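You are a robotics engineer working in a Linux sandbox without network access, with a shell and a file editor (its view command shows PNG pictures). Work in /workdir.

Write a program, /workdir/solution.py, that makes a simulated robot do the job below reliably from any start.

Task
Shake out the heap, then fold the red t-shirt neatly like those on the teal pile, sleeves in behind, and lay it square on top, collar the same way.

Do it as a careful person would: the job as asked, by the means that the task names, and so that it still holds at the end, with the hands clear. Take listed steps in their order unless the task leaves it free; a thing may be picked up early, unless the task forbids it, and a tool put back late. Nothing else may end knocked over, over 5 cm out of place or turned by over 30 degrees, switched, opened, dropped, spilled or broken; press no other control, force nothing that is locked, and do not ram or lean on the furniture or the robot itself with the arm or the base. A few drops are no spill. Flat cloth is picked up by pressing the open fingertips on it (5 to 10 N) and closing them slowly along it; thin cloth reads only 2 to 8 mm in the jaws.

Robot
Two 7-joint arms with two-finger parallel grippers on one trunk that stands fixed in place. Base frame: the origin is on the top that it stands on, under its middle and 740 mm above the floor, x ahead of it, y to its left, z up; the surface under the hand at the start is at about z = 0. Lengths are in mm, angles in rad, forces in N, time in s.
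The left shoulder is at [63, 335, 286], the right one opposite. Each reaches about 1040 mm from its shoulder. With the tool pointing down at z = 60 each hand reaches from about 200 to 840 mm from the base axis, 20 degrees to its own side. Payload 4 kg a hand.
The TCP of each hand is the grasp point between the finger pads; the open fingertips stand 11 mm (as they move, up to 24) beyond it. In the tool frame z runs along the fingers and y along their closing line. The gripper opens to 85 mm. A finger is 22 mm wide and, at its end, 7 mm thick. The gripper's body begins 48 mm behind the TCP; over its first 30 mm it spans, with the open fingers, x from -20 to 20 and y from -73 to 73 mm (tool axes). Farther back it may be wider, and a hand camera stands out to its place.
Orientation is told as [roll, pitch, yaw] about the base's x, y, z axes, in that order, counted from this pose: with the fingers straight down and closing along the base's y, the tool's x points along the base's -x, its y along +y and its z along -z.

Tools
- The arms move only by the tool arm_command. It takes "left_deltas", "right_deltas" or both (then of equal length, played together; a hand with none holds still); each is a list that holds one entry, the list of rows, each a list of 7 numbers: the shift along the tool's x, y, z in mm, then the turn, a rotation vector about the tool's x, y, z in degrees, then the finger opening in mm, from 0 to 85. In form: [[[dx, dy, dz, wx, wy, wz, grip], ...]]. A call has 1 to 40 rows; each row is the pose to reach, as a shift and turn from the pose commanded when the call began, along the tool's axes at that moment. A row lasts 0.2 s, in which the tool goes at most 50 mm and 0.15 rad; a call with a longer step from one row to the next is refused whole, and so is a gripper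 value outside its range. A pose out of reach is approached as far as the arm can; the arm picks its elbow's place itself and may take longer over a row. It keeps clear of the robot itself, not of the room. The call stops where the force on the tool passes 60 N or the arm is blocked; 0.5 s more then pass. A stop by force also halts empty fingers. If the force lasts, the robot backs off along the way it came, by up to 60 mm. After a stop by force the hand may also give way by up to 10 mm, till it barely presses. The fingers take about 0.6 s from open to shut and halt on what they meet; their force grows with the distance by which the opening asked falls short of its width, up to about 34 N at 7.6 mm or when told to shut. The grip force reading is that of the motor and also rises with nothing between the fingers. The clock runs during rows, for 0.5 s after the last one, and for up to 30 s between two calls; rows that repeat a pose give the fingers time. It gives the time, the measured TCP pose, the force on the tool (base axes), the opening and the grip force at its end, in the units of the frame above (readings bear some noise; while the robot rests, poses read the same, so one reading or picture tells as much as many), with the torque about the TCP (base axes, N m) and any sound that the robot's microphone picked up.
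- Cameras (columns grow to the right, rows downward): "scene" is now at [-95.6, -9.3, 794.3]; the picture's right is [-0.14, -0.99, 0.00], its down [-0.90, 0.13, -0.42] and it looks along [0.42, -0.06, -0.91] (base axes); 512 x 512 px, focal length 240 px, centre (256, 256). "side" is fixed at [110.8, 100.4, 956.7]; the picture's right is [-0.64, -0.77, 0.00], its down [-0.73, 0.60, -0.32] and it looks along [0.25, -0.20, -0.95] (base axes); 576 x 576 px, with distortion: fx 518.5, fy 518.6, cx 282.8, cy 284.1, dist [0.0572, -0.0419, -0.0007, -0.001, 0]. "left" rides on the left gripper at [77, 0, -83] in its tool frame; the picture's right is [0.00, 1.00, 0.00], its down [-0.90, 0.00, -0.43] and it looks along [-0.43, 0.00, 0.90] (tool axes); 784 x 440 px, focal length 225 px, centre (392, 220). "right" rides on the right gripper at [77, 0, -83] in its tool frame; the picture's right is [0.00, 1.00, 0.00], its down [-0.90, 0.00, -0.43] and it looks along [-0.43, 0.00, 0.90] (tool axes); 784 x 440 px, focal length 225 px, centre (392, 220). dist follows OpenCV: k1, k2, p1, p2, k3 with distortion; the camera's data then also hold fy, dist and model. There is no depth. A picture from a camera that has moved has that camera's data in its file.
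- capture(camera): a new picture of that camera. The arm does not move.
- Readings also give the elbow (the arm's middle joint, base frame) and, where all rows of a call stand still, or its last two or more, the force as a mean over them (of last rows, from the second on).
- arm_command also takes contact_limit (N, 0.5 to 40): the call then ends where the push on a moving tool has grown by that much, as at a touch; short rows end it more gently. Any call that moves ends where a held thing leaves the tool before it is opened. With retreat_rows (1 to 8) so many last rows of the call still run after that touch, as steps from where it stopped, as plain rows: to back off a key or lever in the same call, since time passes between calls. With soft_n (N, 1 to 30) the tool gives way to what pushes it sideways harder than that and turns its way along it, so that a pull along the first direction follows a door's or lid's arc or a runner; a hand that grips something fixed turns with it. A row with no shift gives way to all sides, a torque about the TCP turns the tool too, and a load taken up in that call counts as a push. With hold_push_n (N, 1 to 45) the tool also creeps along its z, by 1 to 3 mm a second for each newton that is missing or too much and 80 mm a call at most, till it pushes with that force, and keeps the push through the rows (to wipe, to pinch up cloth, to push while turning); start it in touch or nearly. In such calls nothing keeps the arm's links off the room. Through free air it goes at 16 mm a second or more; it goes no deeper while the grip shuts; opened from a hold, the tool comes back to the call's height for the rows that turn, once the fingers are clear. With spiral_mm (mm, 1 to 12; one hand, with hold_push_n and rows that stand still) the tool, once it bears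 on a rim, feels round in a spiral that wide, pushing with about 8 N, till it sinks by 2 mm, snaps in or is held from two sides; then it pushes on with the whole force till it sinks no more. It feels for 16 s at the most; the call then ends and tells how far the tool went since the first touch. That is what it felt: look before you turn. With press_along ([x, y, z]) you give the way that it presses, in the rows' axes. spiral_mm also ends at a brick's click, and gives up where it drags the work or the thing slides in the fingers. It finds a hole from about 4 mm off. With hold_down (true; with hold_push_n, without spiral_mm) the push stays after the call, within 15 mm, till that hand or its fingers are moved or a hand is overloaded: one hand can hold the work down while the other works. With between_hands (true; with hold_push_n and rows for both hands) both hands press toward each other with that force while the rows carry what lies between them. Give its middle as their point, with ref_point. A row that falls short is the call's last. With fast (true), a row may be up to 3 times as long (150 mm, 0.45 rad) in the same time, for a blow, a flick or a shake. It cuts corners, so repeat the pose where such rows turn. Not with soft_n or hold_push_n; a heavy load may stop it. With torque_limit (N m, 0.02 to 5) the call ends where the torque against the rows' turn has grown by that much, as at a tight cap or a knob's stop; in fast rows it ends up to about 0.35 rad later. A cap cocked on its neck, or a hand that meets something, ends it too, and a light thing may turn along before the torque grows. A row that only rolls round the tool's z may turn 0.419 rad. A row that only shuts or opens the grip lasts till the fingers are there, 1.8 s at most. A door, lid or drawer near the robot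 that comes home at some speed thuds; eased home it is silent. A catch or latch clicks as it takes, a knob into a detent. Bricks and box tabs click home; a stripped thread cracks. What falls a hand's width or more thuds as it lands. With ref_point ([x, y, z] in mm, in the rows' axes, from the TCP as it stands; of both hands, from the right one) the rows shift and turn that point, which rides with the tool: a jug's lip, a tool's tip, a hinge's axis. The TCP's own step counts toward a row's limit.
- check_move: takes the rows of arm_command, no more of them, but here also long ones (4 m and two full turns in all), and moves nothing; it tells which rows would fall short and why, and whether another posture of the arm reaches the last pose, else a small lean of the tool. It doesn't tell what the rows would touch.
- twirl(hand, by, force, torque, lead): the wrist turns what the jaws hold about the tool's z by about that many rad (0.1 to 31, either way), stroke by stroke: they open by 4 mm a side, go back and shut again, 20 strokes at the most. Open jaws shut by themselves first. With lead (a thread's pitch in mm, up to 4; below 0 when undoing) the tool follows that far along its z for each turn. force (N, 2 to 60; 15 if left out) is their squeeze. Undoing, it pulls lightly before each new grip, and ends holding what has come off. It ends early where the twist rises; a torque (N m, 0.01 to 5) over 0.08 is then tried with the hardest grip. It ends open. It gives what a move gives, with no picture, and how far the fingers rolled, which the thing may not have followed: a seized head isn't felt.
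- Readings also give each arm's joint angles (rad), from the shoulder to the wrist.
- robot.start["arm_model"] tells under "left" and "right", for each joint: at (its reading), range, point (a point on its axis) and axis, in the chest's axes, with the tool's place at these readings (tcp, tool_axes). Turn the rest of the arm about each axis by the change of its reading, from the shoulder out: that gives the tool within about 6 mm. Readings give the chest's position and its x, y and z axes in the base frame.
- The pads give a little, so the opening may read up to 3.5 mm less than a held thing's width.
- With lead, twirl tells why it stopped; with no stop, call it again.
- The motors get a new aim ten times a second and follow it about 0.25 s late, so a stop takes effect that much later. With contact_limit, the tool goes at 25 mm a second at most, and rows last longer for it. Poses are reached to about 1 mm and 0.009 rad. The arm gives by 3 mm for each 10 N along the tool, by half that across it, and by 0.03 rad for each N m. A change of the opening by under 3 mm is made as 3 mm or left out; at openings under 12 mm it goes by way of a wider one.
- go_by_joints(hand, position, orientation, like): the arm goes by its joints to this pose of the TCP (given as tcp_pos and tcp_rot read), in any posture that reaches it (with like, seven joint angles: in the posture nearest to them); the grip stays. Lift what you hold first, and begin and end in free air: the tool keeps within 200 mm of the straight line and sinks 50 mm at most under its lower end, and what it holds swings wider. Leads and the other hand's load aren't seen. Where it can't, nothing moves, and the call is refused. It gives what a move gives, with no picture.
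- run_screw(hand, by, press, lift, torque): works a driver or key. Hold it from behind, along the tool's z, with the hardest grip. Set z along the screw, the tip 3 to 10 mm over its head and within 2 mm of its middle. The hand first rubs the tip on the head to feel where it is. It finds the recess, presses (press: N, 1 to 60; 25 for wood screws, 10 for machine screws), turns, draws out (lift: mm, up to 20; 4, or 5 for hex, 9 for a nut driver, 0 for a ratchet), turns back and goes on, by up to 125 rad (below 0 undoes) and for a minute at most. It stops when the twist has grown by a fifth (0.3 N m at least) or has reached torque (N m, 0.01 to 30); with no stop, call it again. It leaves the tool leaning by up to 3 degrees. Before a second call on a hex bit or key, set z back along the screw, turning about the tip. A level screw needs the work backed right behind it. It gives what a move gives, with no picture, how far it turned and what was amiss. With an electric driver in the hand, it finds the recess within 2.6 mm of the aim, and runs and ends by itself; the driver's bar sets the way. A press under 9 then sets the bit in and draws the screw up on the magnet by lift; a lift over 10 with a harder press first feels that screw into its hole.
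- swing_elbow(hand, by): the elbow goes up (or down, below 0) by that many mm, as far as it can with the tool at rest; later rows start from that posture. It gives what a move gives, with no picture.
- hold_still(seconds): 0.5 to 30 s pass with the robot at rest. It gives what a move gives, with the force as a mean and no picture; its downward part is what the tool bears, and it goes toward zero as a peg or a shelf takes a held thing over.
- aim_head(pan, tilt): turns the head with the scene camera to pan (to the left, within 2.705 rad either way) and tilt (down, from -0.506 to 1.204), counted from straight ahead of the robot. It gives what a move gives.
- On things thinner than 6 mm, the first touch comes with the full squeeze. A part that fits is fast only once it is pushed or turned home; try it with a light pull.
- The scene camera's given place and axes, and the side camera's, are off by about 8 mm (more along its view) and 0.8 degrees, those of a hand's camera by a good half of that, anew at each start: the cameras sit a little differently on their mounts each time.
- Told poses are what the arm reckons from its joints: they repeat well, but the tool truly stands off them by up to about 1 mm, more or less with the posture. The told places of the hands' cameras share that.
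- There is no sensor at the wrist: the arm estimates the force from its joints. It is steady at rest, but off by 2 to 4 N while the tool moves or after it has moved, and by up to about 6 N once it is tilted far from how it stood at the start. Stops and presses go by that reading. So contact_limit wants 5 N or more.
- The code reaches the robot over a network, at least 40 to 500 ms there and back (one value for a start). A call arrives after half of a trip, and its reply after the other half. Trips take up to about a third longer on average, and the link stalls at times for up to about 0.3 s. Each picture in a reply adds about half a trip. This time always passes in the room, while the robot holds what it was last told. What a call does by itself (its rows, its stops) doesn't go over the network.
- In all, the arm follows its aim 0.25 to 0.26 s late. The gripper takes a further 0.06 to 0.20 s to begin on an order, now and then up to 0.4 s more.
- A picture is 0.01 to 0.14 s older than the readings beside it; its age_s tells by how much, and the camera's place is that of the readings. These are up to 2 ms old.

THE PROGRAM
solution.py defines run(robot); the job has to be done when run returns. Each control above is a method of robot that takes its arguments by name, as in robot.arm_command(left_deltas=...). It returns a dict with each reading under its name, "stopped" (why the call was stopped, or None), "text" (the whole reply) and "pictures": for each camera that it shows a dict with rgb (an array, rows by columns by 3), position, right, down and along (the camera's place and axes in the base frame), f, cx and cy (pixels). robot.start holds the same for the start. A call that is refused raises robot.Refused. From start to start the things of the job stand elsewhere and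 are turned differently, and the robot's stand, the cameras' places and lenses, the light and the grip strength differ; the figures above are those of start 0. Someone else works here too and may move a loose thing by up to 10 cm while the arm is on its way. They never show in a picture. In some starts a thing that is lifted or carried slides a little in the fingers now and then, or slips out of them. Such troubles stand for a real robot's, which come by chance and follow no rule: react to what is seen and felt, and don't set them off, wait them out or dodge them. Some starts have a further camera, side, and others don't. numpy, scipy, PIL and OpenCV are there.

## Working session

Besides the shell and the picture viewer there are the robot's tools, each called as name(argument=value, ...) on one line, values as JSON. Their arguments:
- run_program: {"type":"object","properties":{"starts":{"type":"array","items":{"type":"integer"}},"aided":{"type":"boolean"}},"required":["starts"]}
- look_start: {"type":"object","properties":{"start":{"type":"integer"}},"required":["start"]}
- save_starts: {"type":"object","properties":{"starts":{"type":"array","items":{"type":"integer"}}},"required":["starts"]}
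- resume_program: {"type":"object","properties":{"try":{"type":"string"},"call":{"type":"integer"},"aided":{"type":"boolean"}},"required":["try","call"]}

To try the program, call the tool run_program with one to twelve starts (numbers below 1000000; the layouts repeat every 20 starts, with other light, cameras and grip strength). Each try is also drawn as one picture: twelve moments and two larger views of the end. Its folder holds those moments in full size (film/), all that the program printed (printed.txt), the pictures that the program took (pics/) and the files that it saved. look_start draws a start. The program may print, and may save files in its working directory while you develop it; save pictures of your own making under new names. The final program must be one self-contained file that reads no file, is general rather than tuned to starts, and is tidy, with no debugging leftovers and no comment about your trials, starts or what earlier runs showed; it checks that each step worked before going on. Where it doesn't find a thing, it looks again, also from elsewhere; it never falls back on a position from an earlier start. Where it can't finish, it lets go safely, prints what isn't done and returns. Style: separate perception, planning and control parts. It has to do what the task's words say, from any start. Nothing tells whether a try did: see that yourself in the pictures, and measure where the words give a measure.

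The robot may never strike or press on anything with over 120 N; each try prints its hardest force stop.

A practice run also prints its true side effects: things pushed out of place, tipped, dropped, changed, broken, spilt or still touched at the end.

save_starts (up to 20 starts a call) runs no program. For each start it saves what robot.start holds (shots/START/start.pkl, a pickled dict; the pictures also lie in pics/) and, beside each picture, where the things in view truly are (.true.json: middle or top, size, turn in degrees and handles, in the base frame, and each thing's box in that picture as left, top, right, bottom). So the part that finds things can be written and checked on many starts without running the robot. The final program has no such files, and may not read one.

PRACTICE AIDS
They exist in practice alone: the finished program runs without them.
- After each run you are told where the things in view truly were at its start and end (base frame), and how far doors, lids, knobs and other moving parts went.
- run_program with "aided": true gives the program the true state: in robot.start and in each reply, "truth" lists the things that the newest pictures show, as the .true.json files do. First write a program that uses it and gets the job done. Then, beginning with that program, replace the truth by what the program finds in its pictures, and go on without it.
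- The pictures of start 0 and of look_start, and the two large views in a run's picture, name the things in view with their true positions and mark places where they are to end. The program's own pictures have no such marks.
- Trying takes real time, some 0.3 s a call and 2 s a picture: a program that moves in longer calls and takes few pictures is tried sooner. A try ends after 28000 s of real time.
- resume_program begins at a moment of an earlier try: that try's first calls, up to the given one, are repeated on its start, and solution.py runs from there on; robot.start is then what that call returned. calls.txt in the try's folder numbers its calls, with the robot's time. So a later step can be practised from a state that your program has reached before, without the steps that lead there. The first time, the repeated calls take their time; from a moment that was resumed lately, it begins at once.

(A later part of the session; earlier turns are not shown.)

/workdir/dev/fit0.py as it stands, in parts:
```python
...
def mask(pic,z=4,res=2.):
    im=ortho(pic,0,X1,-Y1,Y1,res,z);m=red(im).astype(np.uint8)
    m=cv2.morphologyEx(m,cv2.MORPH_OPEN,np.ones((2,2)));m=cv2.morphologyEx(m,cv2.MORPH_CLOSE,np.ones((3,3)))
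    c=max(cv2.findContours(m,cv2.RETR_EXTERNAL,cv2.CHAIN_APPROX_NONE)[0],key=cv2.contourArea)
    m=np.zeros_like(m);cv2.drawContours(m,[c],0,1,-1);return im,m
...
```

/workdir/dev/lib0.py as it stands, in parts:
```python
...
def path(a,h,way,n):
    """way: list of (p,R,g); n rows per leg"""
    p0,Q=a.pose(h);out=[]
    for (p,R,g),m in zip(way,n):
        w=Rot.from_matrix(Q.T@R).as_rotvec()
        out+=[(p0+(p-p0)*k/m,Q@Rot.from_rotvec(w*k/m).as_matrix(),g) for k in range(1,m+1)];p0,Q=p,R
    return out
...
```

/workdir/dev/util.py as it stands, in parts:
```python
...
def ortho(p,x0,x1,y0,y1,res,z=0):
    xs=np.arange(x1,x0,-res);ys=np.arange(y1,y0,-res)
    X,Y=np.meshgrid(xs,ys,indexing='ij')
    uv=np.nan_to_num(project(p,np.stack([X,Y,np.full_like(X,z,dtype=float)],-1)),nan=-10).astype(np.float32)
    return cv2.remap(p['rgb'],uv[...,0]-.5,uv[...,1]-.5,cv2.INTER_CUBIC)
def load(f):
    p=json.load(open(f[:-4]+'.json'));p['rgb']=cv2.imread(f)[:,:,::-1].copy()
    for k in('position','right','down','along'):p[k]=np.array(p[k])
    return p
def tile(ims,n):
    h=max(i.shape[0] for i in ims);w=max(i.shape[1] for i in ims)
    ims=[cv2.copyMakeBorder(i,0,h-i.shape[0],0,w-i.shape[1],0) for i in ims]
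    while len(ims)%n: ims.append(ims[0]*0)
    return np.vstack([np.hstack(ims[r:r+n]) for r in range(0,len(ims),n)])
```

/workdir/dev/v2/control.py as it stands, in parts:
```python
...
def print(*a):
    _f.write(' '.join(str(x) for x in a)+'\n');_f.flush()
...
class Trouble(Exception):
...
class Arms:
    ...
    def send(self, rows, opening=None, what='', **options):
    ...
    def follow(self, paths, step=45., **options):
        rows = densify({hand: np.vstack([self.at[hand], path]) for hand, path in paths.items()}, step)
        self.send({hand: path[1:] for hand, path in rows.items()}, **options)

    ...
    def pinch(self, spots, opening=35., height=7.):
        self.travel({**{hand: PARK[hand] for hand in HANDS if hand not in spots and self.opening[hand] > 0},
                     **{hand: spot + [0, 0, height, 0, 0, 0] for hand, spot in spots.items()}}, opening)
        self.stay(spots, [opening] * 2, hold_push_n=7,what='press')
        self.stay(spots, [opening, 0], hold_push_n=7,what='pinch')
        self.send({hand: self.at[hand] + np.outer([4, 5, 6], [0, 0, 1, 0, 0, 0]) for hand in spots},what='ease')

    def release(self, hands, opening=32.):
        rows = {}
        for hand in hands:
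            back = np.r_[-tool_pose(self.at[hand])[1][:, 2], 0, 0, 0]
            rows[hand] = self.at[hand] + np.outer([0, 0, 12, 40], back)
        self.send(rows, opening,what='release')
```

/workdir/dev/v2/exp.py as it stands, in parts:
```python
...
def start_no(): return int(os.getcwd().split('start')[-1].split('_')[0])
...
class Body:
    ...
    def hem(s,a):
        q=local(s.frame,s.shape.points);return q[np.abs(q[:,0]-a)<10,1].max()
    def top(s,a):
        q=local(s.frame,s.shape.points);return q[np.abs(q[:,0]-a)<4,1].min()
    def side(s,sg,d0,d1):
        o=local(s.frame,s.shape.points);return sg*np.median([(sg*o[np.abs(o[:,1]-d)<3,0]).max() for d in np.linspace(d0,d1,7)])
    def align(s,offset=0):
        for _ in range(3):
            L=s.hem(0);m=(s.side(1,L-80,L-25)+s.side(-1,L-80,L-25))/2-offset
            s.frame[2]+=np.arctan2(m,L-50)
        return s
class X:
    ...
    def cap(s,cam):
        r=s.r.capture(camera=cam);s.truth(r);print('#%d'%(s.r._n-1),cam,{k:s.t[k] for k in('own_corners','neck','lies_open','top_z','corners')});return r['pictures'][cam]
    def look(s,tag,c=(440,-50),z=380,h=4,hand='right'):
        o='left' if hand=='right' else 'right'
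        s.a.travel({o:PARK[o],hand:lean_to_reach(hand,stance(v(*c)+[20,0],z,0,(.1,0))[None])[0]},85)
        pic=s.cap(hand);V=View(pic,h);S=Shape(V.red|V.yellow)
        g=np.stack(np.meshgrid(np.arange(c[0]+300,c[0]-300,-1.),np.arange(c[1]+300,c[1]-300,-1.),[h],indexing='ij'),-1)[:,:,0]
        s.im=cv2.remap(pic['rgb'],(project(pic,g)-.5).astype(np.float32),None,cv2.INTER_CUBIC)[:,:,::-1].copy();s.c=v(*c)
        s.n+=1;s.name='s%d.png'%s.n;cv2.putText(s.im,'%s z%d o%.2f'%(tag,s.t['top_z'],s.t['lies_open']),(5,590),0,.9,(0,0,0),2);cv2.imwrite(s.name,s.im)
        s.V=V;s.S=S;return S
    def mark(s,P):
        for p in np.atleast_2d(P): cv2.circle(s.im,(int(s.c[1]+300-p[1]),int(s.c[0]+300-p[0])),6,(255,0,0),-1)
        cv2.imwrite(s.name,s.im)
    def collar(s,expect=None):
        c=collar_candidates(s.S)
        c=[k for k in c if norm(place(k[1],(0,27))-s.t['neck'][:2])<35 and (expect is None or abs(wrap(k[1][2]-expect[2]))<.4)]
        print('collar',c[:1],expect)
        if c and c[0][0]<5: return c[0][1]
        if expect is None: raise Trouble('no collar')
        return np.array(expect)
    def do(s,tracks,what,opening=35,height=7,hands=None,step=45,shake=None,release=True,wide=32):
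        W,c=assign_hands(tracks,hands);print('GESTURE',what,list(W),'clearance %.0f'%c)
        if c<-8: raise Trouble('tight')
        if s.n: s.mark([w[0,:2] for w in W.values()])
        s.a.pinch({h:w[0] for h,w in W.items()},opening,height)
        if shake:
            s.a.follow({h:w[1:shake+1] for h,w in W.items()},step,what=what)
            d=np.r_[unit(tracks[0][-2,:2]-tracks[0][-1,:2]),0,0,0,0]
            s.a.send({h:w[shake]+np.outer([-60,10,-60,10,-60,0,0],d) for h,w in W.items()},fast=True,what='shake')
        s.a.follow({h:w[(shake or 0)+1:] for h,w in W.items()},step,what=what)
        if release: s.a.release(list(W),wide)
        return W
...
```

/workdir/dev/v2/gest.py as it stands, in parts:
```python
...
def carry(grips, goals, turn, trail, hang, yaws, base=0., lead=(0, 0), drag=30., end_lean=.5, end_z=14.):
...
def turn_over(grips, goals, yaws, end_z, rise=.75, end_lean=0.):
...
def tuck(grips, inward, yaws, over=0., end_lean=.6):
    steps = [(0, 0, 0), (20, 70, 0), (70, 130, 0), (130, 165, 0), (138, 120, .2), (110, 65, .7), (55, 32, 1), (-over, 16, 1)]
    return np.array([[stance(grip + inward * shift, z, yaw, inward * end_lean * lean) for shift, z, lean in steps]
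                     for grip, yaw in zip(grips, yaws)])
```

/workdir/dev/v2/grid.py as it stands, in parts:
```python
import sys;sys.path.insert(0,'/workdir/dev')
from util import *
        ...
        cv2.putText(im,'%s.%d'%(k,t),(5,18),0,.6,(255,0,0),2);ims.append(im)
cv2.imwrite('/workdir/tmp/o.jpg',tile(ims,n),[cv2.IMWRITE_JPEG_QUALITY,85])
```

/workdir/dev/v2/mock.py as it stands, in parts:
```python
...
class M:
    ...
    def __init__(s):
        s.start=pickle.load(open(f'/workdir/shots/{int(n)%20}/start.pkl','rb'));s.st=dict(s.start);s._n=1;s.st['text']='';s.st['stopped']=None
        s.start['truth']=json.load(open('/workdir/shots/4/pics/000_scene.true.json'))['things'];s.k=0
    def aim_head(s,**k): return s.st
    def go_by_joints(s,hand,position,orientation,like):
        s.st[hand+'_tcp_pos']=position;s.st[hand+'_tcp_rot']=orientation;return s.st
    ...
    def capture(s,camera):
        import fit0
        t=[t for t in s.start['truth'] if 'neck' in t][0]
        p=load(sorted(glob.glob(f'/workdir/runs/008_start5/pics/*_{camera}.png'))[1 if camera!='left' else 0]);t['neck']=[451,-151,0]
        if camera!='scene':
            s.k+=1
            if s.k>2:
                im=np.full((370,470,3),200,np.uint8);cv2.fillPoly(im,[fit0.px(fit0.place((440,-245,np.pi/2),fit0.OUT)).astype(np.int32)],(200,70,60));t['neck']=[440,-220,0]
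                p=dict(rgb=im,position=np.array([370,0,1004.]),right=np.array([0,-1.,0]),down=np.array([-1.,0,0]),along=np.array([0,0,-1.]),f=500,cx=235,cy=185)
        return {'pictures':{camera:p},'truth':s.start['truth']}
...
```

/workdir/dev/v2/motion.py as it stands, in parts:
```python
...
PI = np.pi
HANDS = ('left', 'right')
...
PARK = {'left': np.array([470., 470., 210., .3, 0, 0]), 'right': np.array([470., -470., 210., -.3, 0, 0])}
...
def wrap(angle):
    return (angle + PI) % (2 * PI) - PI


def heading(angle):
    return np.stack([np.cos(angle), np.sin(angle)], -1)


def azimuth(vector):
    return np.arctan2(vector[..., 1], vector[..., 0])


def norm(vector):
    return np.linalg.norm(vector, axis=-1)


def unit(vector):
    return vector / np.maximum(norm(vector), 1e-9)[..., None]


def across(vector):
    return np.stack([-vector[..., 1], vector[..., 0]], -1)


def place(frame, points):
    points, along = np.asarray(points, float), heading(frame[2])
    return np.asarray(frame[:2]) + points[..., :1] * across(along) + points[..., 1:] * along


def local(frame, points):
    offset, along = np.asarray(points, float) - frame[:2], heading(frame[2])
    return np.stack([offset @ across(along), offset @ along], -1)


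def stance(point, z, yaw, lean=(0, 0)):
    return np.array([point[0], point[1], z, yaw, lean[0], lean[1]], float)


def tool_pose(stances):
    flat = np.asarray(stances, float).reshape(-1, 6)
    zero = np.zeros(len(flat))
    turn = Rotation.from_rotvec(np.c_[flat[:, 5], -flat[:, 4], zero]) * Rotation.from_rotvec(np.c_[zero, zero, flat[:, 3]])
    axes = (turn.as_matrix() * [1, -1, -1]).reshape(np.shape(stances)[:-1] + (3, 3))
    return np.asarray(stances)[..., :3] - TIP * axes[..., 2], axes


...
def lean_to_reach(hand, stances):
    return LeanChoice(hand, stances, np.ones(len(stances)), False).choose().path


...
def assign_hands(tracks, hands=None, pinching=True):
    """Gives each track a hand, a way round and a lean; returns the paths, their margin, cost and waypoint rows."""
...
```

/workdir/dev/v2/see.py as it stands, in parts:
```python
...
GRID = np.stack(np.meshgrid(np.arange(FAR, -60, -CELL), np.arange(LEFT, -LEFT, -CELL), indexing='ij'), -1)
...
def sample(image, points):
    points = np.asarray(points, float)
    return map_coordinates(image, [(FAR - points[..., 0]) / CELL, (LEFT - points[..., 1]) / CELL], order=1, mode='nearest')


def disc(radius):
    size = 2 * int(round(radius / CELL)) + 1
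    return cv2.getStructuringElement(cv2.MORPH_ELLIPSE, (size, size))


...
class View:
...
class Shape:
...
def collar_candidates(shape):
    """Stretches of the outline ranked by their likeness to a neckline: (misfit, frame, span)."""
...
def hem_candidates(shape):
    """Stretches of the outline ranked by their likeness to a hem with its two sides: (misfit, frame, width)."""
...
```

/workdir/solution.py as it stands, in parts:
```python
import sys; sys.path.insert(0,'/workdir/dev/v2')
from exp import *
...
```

```bash
cd /workdir; cat > /workdir/tmp/a.py <<'E'
import sys;sys.path[:0]=['/workdir/dev/v2','/workdir/dev']
from see import *
from util import load,glob,tile,ortho,json
ims=[]
def tips(s):
    o=s.outline;c=s.points.mean(0)
    share=sample(cv2.filter2D(s.mask.astype(np.float32),-1,disc(40).astype(np.float32)/disc(40).sum()),o)
    return o,norm(o-c)/norm(o-c).max()-2*share
fs=[f'runs/009_start{n}/pics/006_right.png' for n in(0,3,10,14)]+[f'shots/{n}/pics/000_{c}.png' for n,c in((1,'side'),(1,'right'),(13,'right'),(2,'left'),(9,'side'),(8,'left'),(11,'side'),(9,'left'))]
for f in fs:
    try: p=load(f)
    except Exception: continue
    t=[t for t in json.load(open(f[:-4]+'.true.json'))['things'] if 'neck' in t] if 'shots' in f else []
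    v=View(p,6);m=(v.red|v.yellow)&(norm(GRID-(t[0]['centre'][:2] if t else [200,-50]))<200);
    if m.sum()<100: continue
    s=Shape(m);c=s.points.mean(0);im=ortho(p,c[0]-180,c[0]+180,c[1]-180,c[1]+180,.8,6)[:,:,::-1].copy()
    P=lambda q:(int((c[1]+180-q[1])/.8),int((c[0]+180-q[0])/.8))
    o,sc=tips(s);cv2.circle(im,P(o[sc.argmax()]),6,(255,0,0),2)
    if t:
        for k,q in enumerate(t[0]['own_corners']+[t[0]['neck']]): cv2.putText(im,'hhssn'[k],P(q),0,.7,(0,255,0),2)
    cv2.putText(im,f[-25:],(5,20),0,.6,(0,0,0),2);ims.append(im)
cv2.imwrite('tmp/o.jpg',tile(ims,4))
E
python3 /workdir/tmp/a.py 2>&1 | tail -3
```

```text
(no output)
```

View /workdir/tmp/o.jpg

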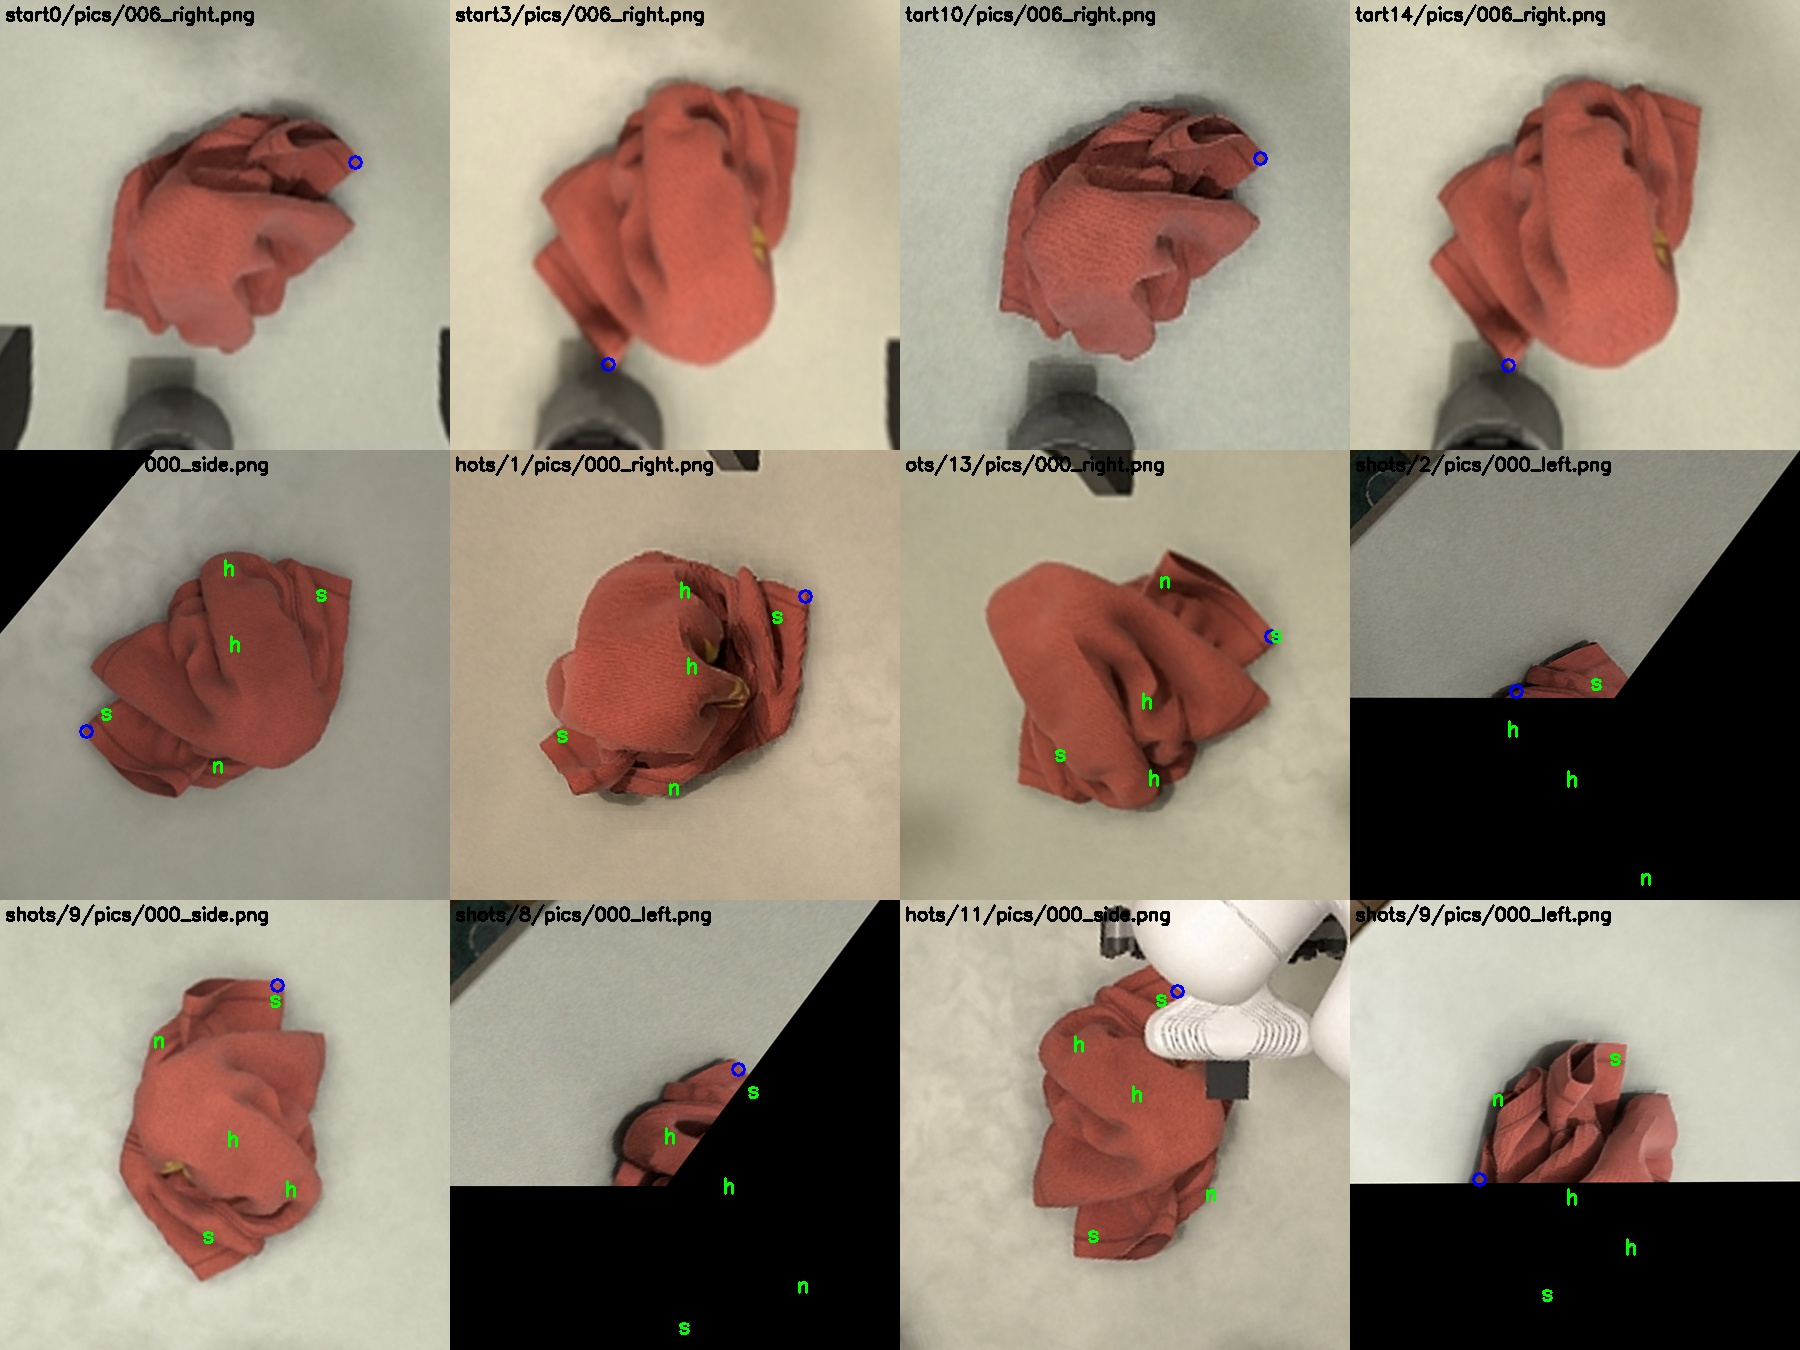

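```bash
cd /workdir; cat >> dev/v2/see.py <<'E'


def corner_candidates(shape, inset=18.):
    """Pinch points just inside the outline's corners, sharp and outlying ones first: (point, inward direction)."""
    kernel = disc(40).astype(np.float32)
    share = sample(cv2.filter2D(shape.mask.astype(np.float32), -1, kernel / kernel.sum()), shape.outline)
    reach = norm(shape.outline - shape.points.mean(0))
    corners = []
    for tip in shape.outline[np.argsort(2 * share - reach / reach.max())]:
        if all(norm(tip - other) > 50 for other in corners):
            corners.append(tip)
    return [step_inside(shape, tip, inset) for tip in corners[:6]]


def step_inside(shape, tip, inset):
    inward = unit(shape.points[norm(shape.points - tip) < 40].mean(0) - tip)
    return tip + inward * inset, inward
E
python3 - <<'E'
s=open('dev/v2/exp.py').read()
a=s.index('    def do(');
s=s[:a]+'''    def plan(s,tracks,hands=None,release=True):
        T=np.array(tracks,float)
        if release:
            back=np.zeros((len(T),1,6));back[:,0,:3]=-40*tool_pose(T[:,-1])[1][...,2]
            T=np.concatenate([T,T[:,-1:]+back],1)
        return assign_hands(T,hands)
    def do(s,plan,what,opening=35,height=7,step=45,shake=None,release=True,wide=32):
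        W=plan.paths;print('GESTURE',what,W and list(W),'clearance %.0f cost %.0f'%(plan.margin,plan.cost))
        if plan.margin<-5: raise Trouble('tight')
        if s.n: s.mark([w[0,:2] for w in W.values()])
        s.a.pinch({h:w[0] for h,w in W.items()},opening,height)
        k=plan.marks[shake] if shake else 0;e=plan.marks[-2] if release else plan.marks[-1]
        if shake:
            s.a.follow({h:w[1:k+1] for h,w in W.items()},step,what=what)
            d=np.r_[unit(sum(w[e,:2]-w[k,:2] for w in W.values())),0,0,0,0]
            s.a.send({h:w[k]+np.outer([60,-10,60,-10,60,0,0],d) for h,w in W.items()},fast=True,what='shake')
        s.a.follow({h:w[k+1:e+1] for h,w in W.items()},step,what=what)
        if release: s.a.send({h:w[e]+np.outer([0,0,.3,1],w[-1]-w[e]) for h,w in W.items()},wide,what='release')
        return W
    def begin(s):
        s.r.aim_head(pan=0,tilt=0.95)
        s.a.go_by_joints('left',PARK['left']);s.a.go_by_joints('right',v(300,-50,300,0,0,0))
        V=View(s.cap('right'),6);s.S=Shape(V.red|V.yellow)
    def diag(s):
        a=s.a
        for p,u in corner_candidates(s.S):
            y=azimuth(u)
            plan=s.plan([[stance(p,0,y),stance(p+[60,0],200,y),stance((420,190),510,y),stance((420,150),450,y),stance((420,-40),190,y),stance((420,-270),30,y)]],['right'],False)
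            if plan.margin>10 and plan.cost<15: break
        s.do(plan,'draw',release=False)
        V=View(s.cap('scene'),5);S=Shape(V.red|V.yellow);B=S.points
        d=norm(B-v(420,-270));p,u=step_inside(S,B[d>d.max()-6].mean(0),16);L=norm(p-v(420,-270))/2;yl=wrap(azimuth(u)*2)/2
        a.pinch({'left':stance(p,0,yl)});yr=a.at['right'][3]
        a.follow({h:lean_to_reach(h,np.array([(x,g*L-30,z,y,0,0) for x,z in((420,330),(560,320),(560,250),(420,80),(290,12))])) for h,g,y in(('left',1,yl),('right',-1,yr))},what='diag')
        a.release(HANDS);s.look('diag',(440,-30))
    def flatten(s,A=135,centre=(440,-40)):
        for attempt in range(5):
            c=collar_candidates(s.S)[0];h=hem_candidates(s.S)[0];up=s.V.yellow[s.S.mask>0].sum()>40
            print('STATE collar %.1f hem %.1f area %.2f up %s'%(c[0],h[0],s.S.area/147e3,up))
            opts=[]
            if c[0]<3.6:
                f=c[1]
                if h[0]<9 and up and s.S.area>.75*147e3: return Body(s.S,f).align()
                b=Body(s.S,f);G=np.array([(g*A,b.top(g*A)+14) for g in(1,-1)]);P=place(f,G);w=norm(P[0]-P[1])/2+2;d=G[:,1].mean()
                if s.S.area<.75*147e3: up=True
                k=1 if up else -1
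                for th in(1.6,1.9,-1.6,-1.9):
                    goal=np.r_[v(*centre)-heading(th)*220,th]
                    opts.append(s.plan(carry(P,place(goal,[(k*w,d),(-k*w,d)]),wrap(th+(0 if up else PI)-f[2]),heading(th),440-d,[f[2]-.35,f[2]+.35],lead=heading(f[2])*.6,drag=10)))
                what='spread'
            elif h[0]<9:
                f=h[1];b=Body(s.S,f);G=[b.side(g,20,70)-g*28 for g in(1,-1)];P=place(f,[(a,b.top(a)+15) for a in G]);w=norm(P[0]-P[1])/2+2;k=1 if up else -1
                for th in(1.6,1.9,-1.6,-1.9):
                    goal=np.r_[v(*centre)-heading(th)*220,th]
                    opts.append(s.plan(carry(P,place(goal,[(k*w,15),(-k*w,15)]),wrap(th+(0 if up else PI)-f[2]),heading(th),425,[f[2]+PI/2]*2,lead=heading(f[2])*.6,drag=10)))
                what='hem'
            else:
                s.diag();continue
            s.do(min(opts,key=lambda p:p.cost),what,shake=4);s.look(what)
        raise Trouble('not flat')
'''
open('dev/v2/exp.py','w').write(s)
E
cat > solution.py <<'E'
import sys; sys.path.insert(0,'/workdir/dev/v2')
from exp import *
from exp import print
def run(robot):
    try: main(robot)
    except Exception: print(traceback.format_exc())
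# closing: x across the fold line, l along it
VAR=dict(zip([0,3,4,5,6,7,10,12,14,16,17,18],[
 'flipl overx Ux Fx','flipx overl Ux Fx','flipl overl Ux Fl','flipx overx Hx Fx','flipl overx Hx Fx','flipx overx Ul Fx',
 'flipx overl Hx Fl','flipl overl Ul Fl','fullx tuckx Mx','flipx overx Ux Fx','fullx tuckx Ml','flipl overx Ux Cx']))
def main(robot):
    x=X(robot);n=start_no();steps=VAR[n].split();print(steps)
    x.begin();x.diag();b=x.flatten(135 if n%3 else 150);done=0
    for tag in steps:
        st=tag[:-1];cl=0 if tag[-1]=='x' else PI/2
        f=b.frame;th=f[2];dv=heading(th);av=across(dv);sg=-1 if av[0]>0 else 1
        if done: sg=-done
        if st in('full','flip','tuck'):
            if st=='flip': sg=-sg
            L=b.hem(0)
            ah=sg*86 if not done else b.side(-sg,L-80,L-25)+sg*178
            P=place(f,[(sg*86,b.top(sg*86)+22),(ah,b.hem(ah)-20)]);Q=P+np.outer([-1,1],dv)*2;y=[th+cl]*2
            if st=='tuck': T=tuck(P,-sg*av,y)
            elif st=='full': T=carry(P,Q,0,-sg*av,335,y,lead=-sg*av*.8,end_lean=.6)
            else: T=carry(P,Q-sg*av*172,0,sg*av,335,y,lead=-sg*av*.1,end_lean=.6);sg=-sg
            x.do(x.plan(T),st)
        elif st=='over':
            L=b.hem(0);e=b.side(sg,L-70,L-20);F=v(b.side(-sg,100,160),b.side(-sg,L-80,L-25))+sg*182
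            q=local(f,x.S.outline);q=q[(q[:,1]>60)&(q[:,1]<215)];t1=q[(q@v(sg,-.3)).argmax()];t2=q[(q@v(sg,1.2)-1e3*(sg*q[:,0]<175)).argmax()]
            u=unit(t2-t1);sl=t1+u*24+across(u)*sg*15
            G=np.array([sl,(e-sg*17,b.hem(e-sg*25)-18)]);R=G.copy();R[:,0]=2*F-G[:,0]+sg*v(36 if cl==0 else 26,8)
            x.do(x.plan(turn_over(place(f,G),place(f,R),[th+cl+sg*.5,th+cl],[20,12],end_lean=.5)),st,step=35)
        elif st in 'HU':
            L=b.hem(0);m=[(b.side(1,d,d+40)+b.side(-1,d,d+40))/2 for d in(60,L-70)]
            if st=='H': G=v((66,34),(-66,34));R=v((m[1]+66,L-34),(m[1]-66,L-34))
            else: G=v((m[1]+66,b.hem(m[1]+66)-16),(m[1]-66,b.hem(m[1]-66)-16));R=v((m[0]+66,42),(m[0]-66,42))
            x.do(x.plan(turn_over(place(f,G),place(f,R),[th+PI/2+cl]*2,[28,28],rise=.8,end_lean=.5)),st,opening=40,height=8,wide=36)
            x.look(tag,place(f,(0,330 if st=='H' else 110)),z=260,h=15)
            cd=th if st=='H' else th+PI;face=st=='H'
            continue
        else:
            pc=v(*x.pile['centre'][:2]);pa=np.radians(x.pile['yaw']+90);pu=heading(pa);g=np.r_[pc+pu*114,pa+PI]
            offs=[66,-66]
            if st=='M':
                m=(b.side(1,200,260)+b.side(-1,200,260))/2
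                T=carry(place(f,[(m+o,228) for o in offs]),place(g,[(o,214) for o in offs]),wrap(g[2]-th),pu,215,[th+PI/2+cl]*2,base=42,drag=10,end_z=22)
            else:
                q=local((0,0,cd+PI),x.S.points);a0=np.median(q[:,0]);h=np.r_[place((0,0,cd+PI),(a0,q[:,1].min())),cd+PI];pb=Body(x.S,h);k=1 if face else -1;turn=wrap(g[2]-h[2]+(0 if face else PI))
                if st=='F':
                    T=carry(place(h,[(o,pb.hem(o)-20) for o in offs]),place(g,[(k*o,208) for o in offs]),turn,pu,205,[h[2]+PI/2+cl]*2,base=42,drag=10,lead=heading(cd),end_z=24)
                else:
                    T=carry(place(h,[(o,48) for o in offs]),place(g,[(k*o,40) for o in offs]),turn,-pu,185,[h[2]+PI/2+cl]*2,base=42,drag=10,lead=-heading(cd),end_z=26,end_lean=.4)
            x.do(x.plan(T),st,opening=45,height=12,wide=42)
            x.look(tag,pc,z=280,h=55,hand='left');return
        done=sg;x.look(tag);b=Body(x.S,x.collar(f))
E
sed -i 's/(200,70,60));/(200,70,60));im[180:190,260:280]=(240,200,40);/' dev/v2/mock.py
for n in 0 3 4 5 6 7 10 12 14 16 17 18; do python3 dev/v2/mock.py $n; echo "== $n" $(grep -o "GEST.*\|margin -.*\|ONE HAND\|.*Error.*\|.*Trouble.*" tmp/m_start$n/log.txt | sed 's/GESTURE//;s/clearance//;s/left/l/;s/right/r/' | cut -c1-100); done
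```

```text
== 0 draw ['r'] 63 cost 5 spread ['r', 'l'] 32 cost 10 flip ['r', 'l'] 35 cost 10 over ['r', 'l'] 32 cost 7 U ['l', 'r'] 38 cost 4 F ['r', 'l'] 30 cost 24
== 3 draw ['r'] 63 cost 5 spread ['r', 'l'] 32 cost 10 flip ['r', 'l'] 35 cost 10 over ['r', 'l'] 26 cost 9 U ['l', 'r'] 38 cost 4 F ['r', 'l'] 30 cost 24
== 4 draw ['r'] 63 cost 5 spread ['r', 'l'] 33 cost 8 flip ['r', 'l'] 35 cost 10 over ['r', 'l'] 26 cost 9 U ['l', 'r'] 38 cost 4 F ['r', 'l'] 23 cost 28
== 5 draw ['r'] 63 cost 5 spread ['r', 'l'] 33 cost 8 flip ['r', 'l'] 35 cost 10 over ['r', 'l'] 32 cost 7 H ['r', 'l'] 28 cost 4 F ['l', 'r'] 18 cost 28
== 6 draw ['r'] 63 cost 5 spread ['r', 'l'] 32 cost 10 flip ['r', 'l'] 35 cost 10 over ['r', 'l'] 32 cost 7 H ['r', 'l'] 28 cost 4 F ['l', 'r'] 18 cost 28
== 7 draw ['r'] 63 cost 5 spread ['r', 'l'] 33 cost 8 flip ['r', 'l'] 35 cost 10 over ['r', 'l'] 32 cost 7 U ['l', 'r'] 30 cost 15 F ['r', 'l'] 30 cost 24
== 10 draw ['r'] 63 cost 5 spread ['r', 'l'] 33 cost 8 flip ['r', 'l'] 35 cost 10 over ['r', 'l'] 26 cost 9 H ['r', 'l'] 28 cost 4 F ['l', 'r'] 30 cost 26
== 12 draw ['r'] 63 cost 5 spread ['r', 'l'] 32 cost 10 flip ['r', 'l'] 35 cost 10 over ['r', 'l'] 26 cost 9 U ['l', 'r'] 30 cost 15 F ['r', 'l'] 23 cost 28
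== 14 draw ['r'] 63 cost 5 spread ['r', 'l'] 33 cost 8 full ['r', 'l'] 35 cost 10 tuck ['r', 'l'] 44 cost 0 M ['l', 'r'] 26 cost 24
== 16 draw ['r'] 63 cost 5 spread ['r', 'l'] 33 cost 8 flip ['r', 'l'] 35 cost 10 over ['r', 'l'] 32 cost 7 U ['l', 'r'] 38 cost 4 F ['r', 'l'] 30 cost 24
== 17 draw ['r'] 63 cost 5 spread ['r', 'l'] 33 cost 8 full ['r', 'l'] 35 cost 10 tuck ['r', 'l'] 44 cost 0 M ['l', 'r'] 21 cost 27
== 18 draw ['r'] 63 cost 5 spread ['r', 'l'] 32 cost 10 flip ['r', 'l'] 35 cost 10 over ['r', 'l'] 32 cost 7 U ['l', 'r'] 38 cost 4 C ['r', 'l'] 31 cost 18
```

```bash
cd /workdir; ls; ls dev/v2; wc -l dev/v2/*.py solution.py; cat solution.py
```

```text
dev
pics
runs
shots
solution.py
start0
tmp
__pycache__
control.py
exp.py
gest.py
grid.py
mock.py
motion.py
see.py
  122 dev/v2/control.py
  113 dev/v2/exp.py
   36 dev/v2/gest.py
   13 dev/v2/grid.py
   36 dev/v2/mock.py
  227 dev/v2/motion.py
  135 dev/v2/see.py
   55 solution.py
  737 total
import sys; sys.path.insert(0,'/workdir/dev/v2')
from exp import *
from exp import print
def run(robot):
    try: main(robot)
    except Exception: print(traceback.format_exc())
# closing: x across the fold line, l along it
VAR=dict(zip([0,3,4,5,6,7,10,12,14,16,17,18],[
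 'flipl overx Ux Fx','flipx overl Ux Fx','flipl overl Ux Fl','flipx overx Hx Fx','flipl overx Hx Fx','flipx overx Ul Fx',
 'flipx overl Hx Fl','flipl overl Ul Fl','fullx tuckx Mx','flipx overx Ux Fx','fullx tuckx Ml','flipl overx Ux Cx']))
def main(robot):
    x=X(robot);n=start_no();steps=VAR[n].split();print(steps)
    x.begin();x.diag();b=x.flatten(135 if n%3 else 150);done=0
    for tag in steps:
        st=tag[:-1];cl=0 if tag[-1]=='x' else PI/2
        f=b.frame;th=f[2];dv=heading(th);av=across(dv);sg=-1 if av[0]>0 else 1
        if done: sg=-done
        if st in('full','flip','tuck'):
            if st=='flip': sg=-sg
            L=b.hem(0)
            ah=sg*86 if not done else b.side(-sg,L-80,L-25)+sg*178
            P=place(f,[(sg*86,b.top(sg*86)+22),(ah,b.hem(ah)-20)]);Q=P+np.outer([-1,1],dv)*2;y=[th+cl]*2
            if st=='tuck': T=tuck(P,-sg*av,y)
            elif st=='full': T=carry(P,Q,0,-sg*av,335,y,lead=-sg*av*.8,end_lean=.6)
            else: T=carry(P,Q-sg*av*172,0,sg*av,335,y,lead=-sg*av*.1,end_lean=.6);sg=-sg
            x.do(x.plan(T),st)
        elif st=='over':
            L=b.hem(0);e=b.side(sg,L-70,L-20);F=v(b.side(-sg,100,160),b.side(-sg,L-80,L-25))+sg*182
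            q=local(f,x.S.outline);q=q[(q[:,1]>60)&(q[:,1]<215)];t1=q[(q@v(sg,-.3)).argmax()];t2=q[(q@v(sg,1.2)-1e3*(sg*q[:,0]<175)).argmax()]
            u=unit(t2-t1);sl=t1+u*24+across(u)*sg*15
            G=np.array([sl,(e-sg*17,b.hem(e-sg*25)-18)]);R=G.copy();R[:,0]=2*F-G[:,0]+sg*v(36 if cl==0 else 26,8)
            x.do(x.plan(turn_over(place(f,G),place(f,R),[th+cl+sg*.5,th+cl],[20,12],end_lean=.5)),st,step=35)
        elif st in 'HU':
            L=b.hem(0);m=[(b.side(1,d,d+40)+b.side(-1,d,d+40))/2 for d in(60,L-70)]
            if st=='H': G=v((66,34),(-66,34));R=v((m[1]+66,L-34),(m[1]-66,L-34))
            else: G=v((m[1]+66,b.hem(m[1]+66)-16),(m[1]-66,b.hem(m[1]-66)-16));R=v((m[0]+66,42),(m[0]-66,42))
            x.do(x.plan(turn_over(place(f,G),place(f,R),[th+PI/2+cl]*2,[28,28],rise=.8,end_lean=.5)),st,opening=40,height=8,wide=36)
            x.look(tag,place(f,(0,330 if st=='H' else 110)),z=260,h=15)
            cd=th if st=='H' else th+PI;face=st=='H'
            continue
        else:
            pc=v(*x.pile['centre'][:2]);pa=np.radians(x.pile['yaw']+90);pu=heading(pa);g=np.r_[pc+pu*114,pa+PI]
            offs=[66,-66]
            if st=='M':
                m=(b.side(1,200,260)+b.side(-1,200,260))/2
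                T=carry(place(f,[(m+o,228) for o in offs]),place(g,[(o,214) for o in offs]),wrap(g[2]-th),pu,215,[th+PI/2+cl]*2,base=42,drag=10,end_z=22)
            else:
                q=local((0,0,cd+PI),x.S.points);a0=np.median(q[:,0]);h=np.r_[place((0,0,cd+PI),(a0,q[:,1].min())),cd+PI];pb=Body(x.S,h);k=1 if face else -1;turn=wrap(g[2]-h[2]+(0 if face else PI))
                if st=='F':
                    T=carry(place(h,[(o,pb.hem(o)-20) for o in offs]),place(g,[(k*o,208) for o in offs]),turn,pu,205,[h[2]+PI/2+cl]*2,base=42,drag=10,lead=heading(cd),end_z=24)
                else:
                    T=carry(place(h,[(o,48) for o in offs]),place(g,[(k*o,40) for o in offs]),turn,-pu,185,[h[2]+PI/2+cl]*2,base=42,drag=10,lead=-heading(cd),end_z=26,end_lean=.4)
            x.do(x.plan(T),st,opening=45,height=12,wide=42)
            x.look(tag,pc,z=280,h=55,hand='left');return
        done=sg;x.look(tag);b=Body(x.S,x.collar(f))
```

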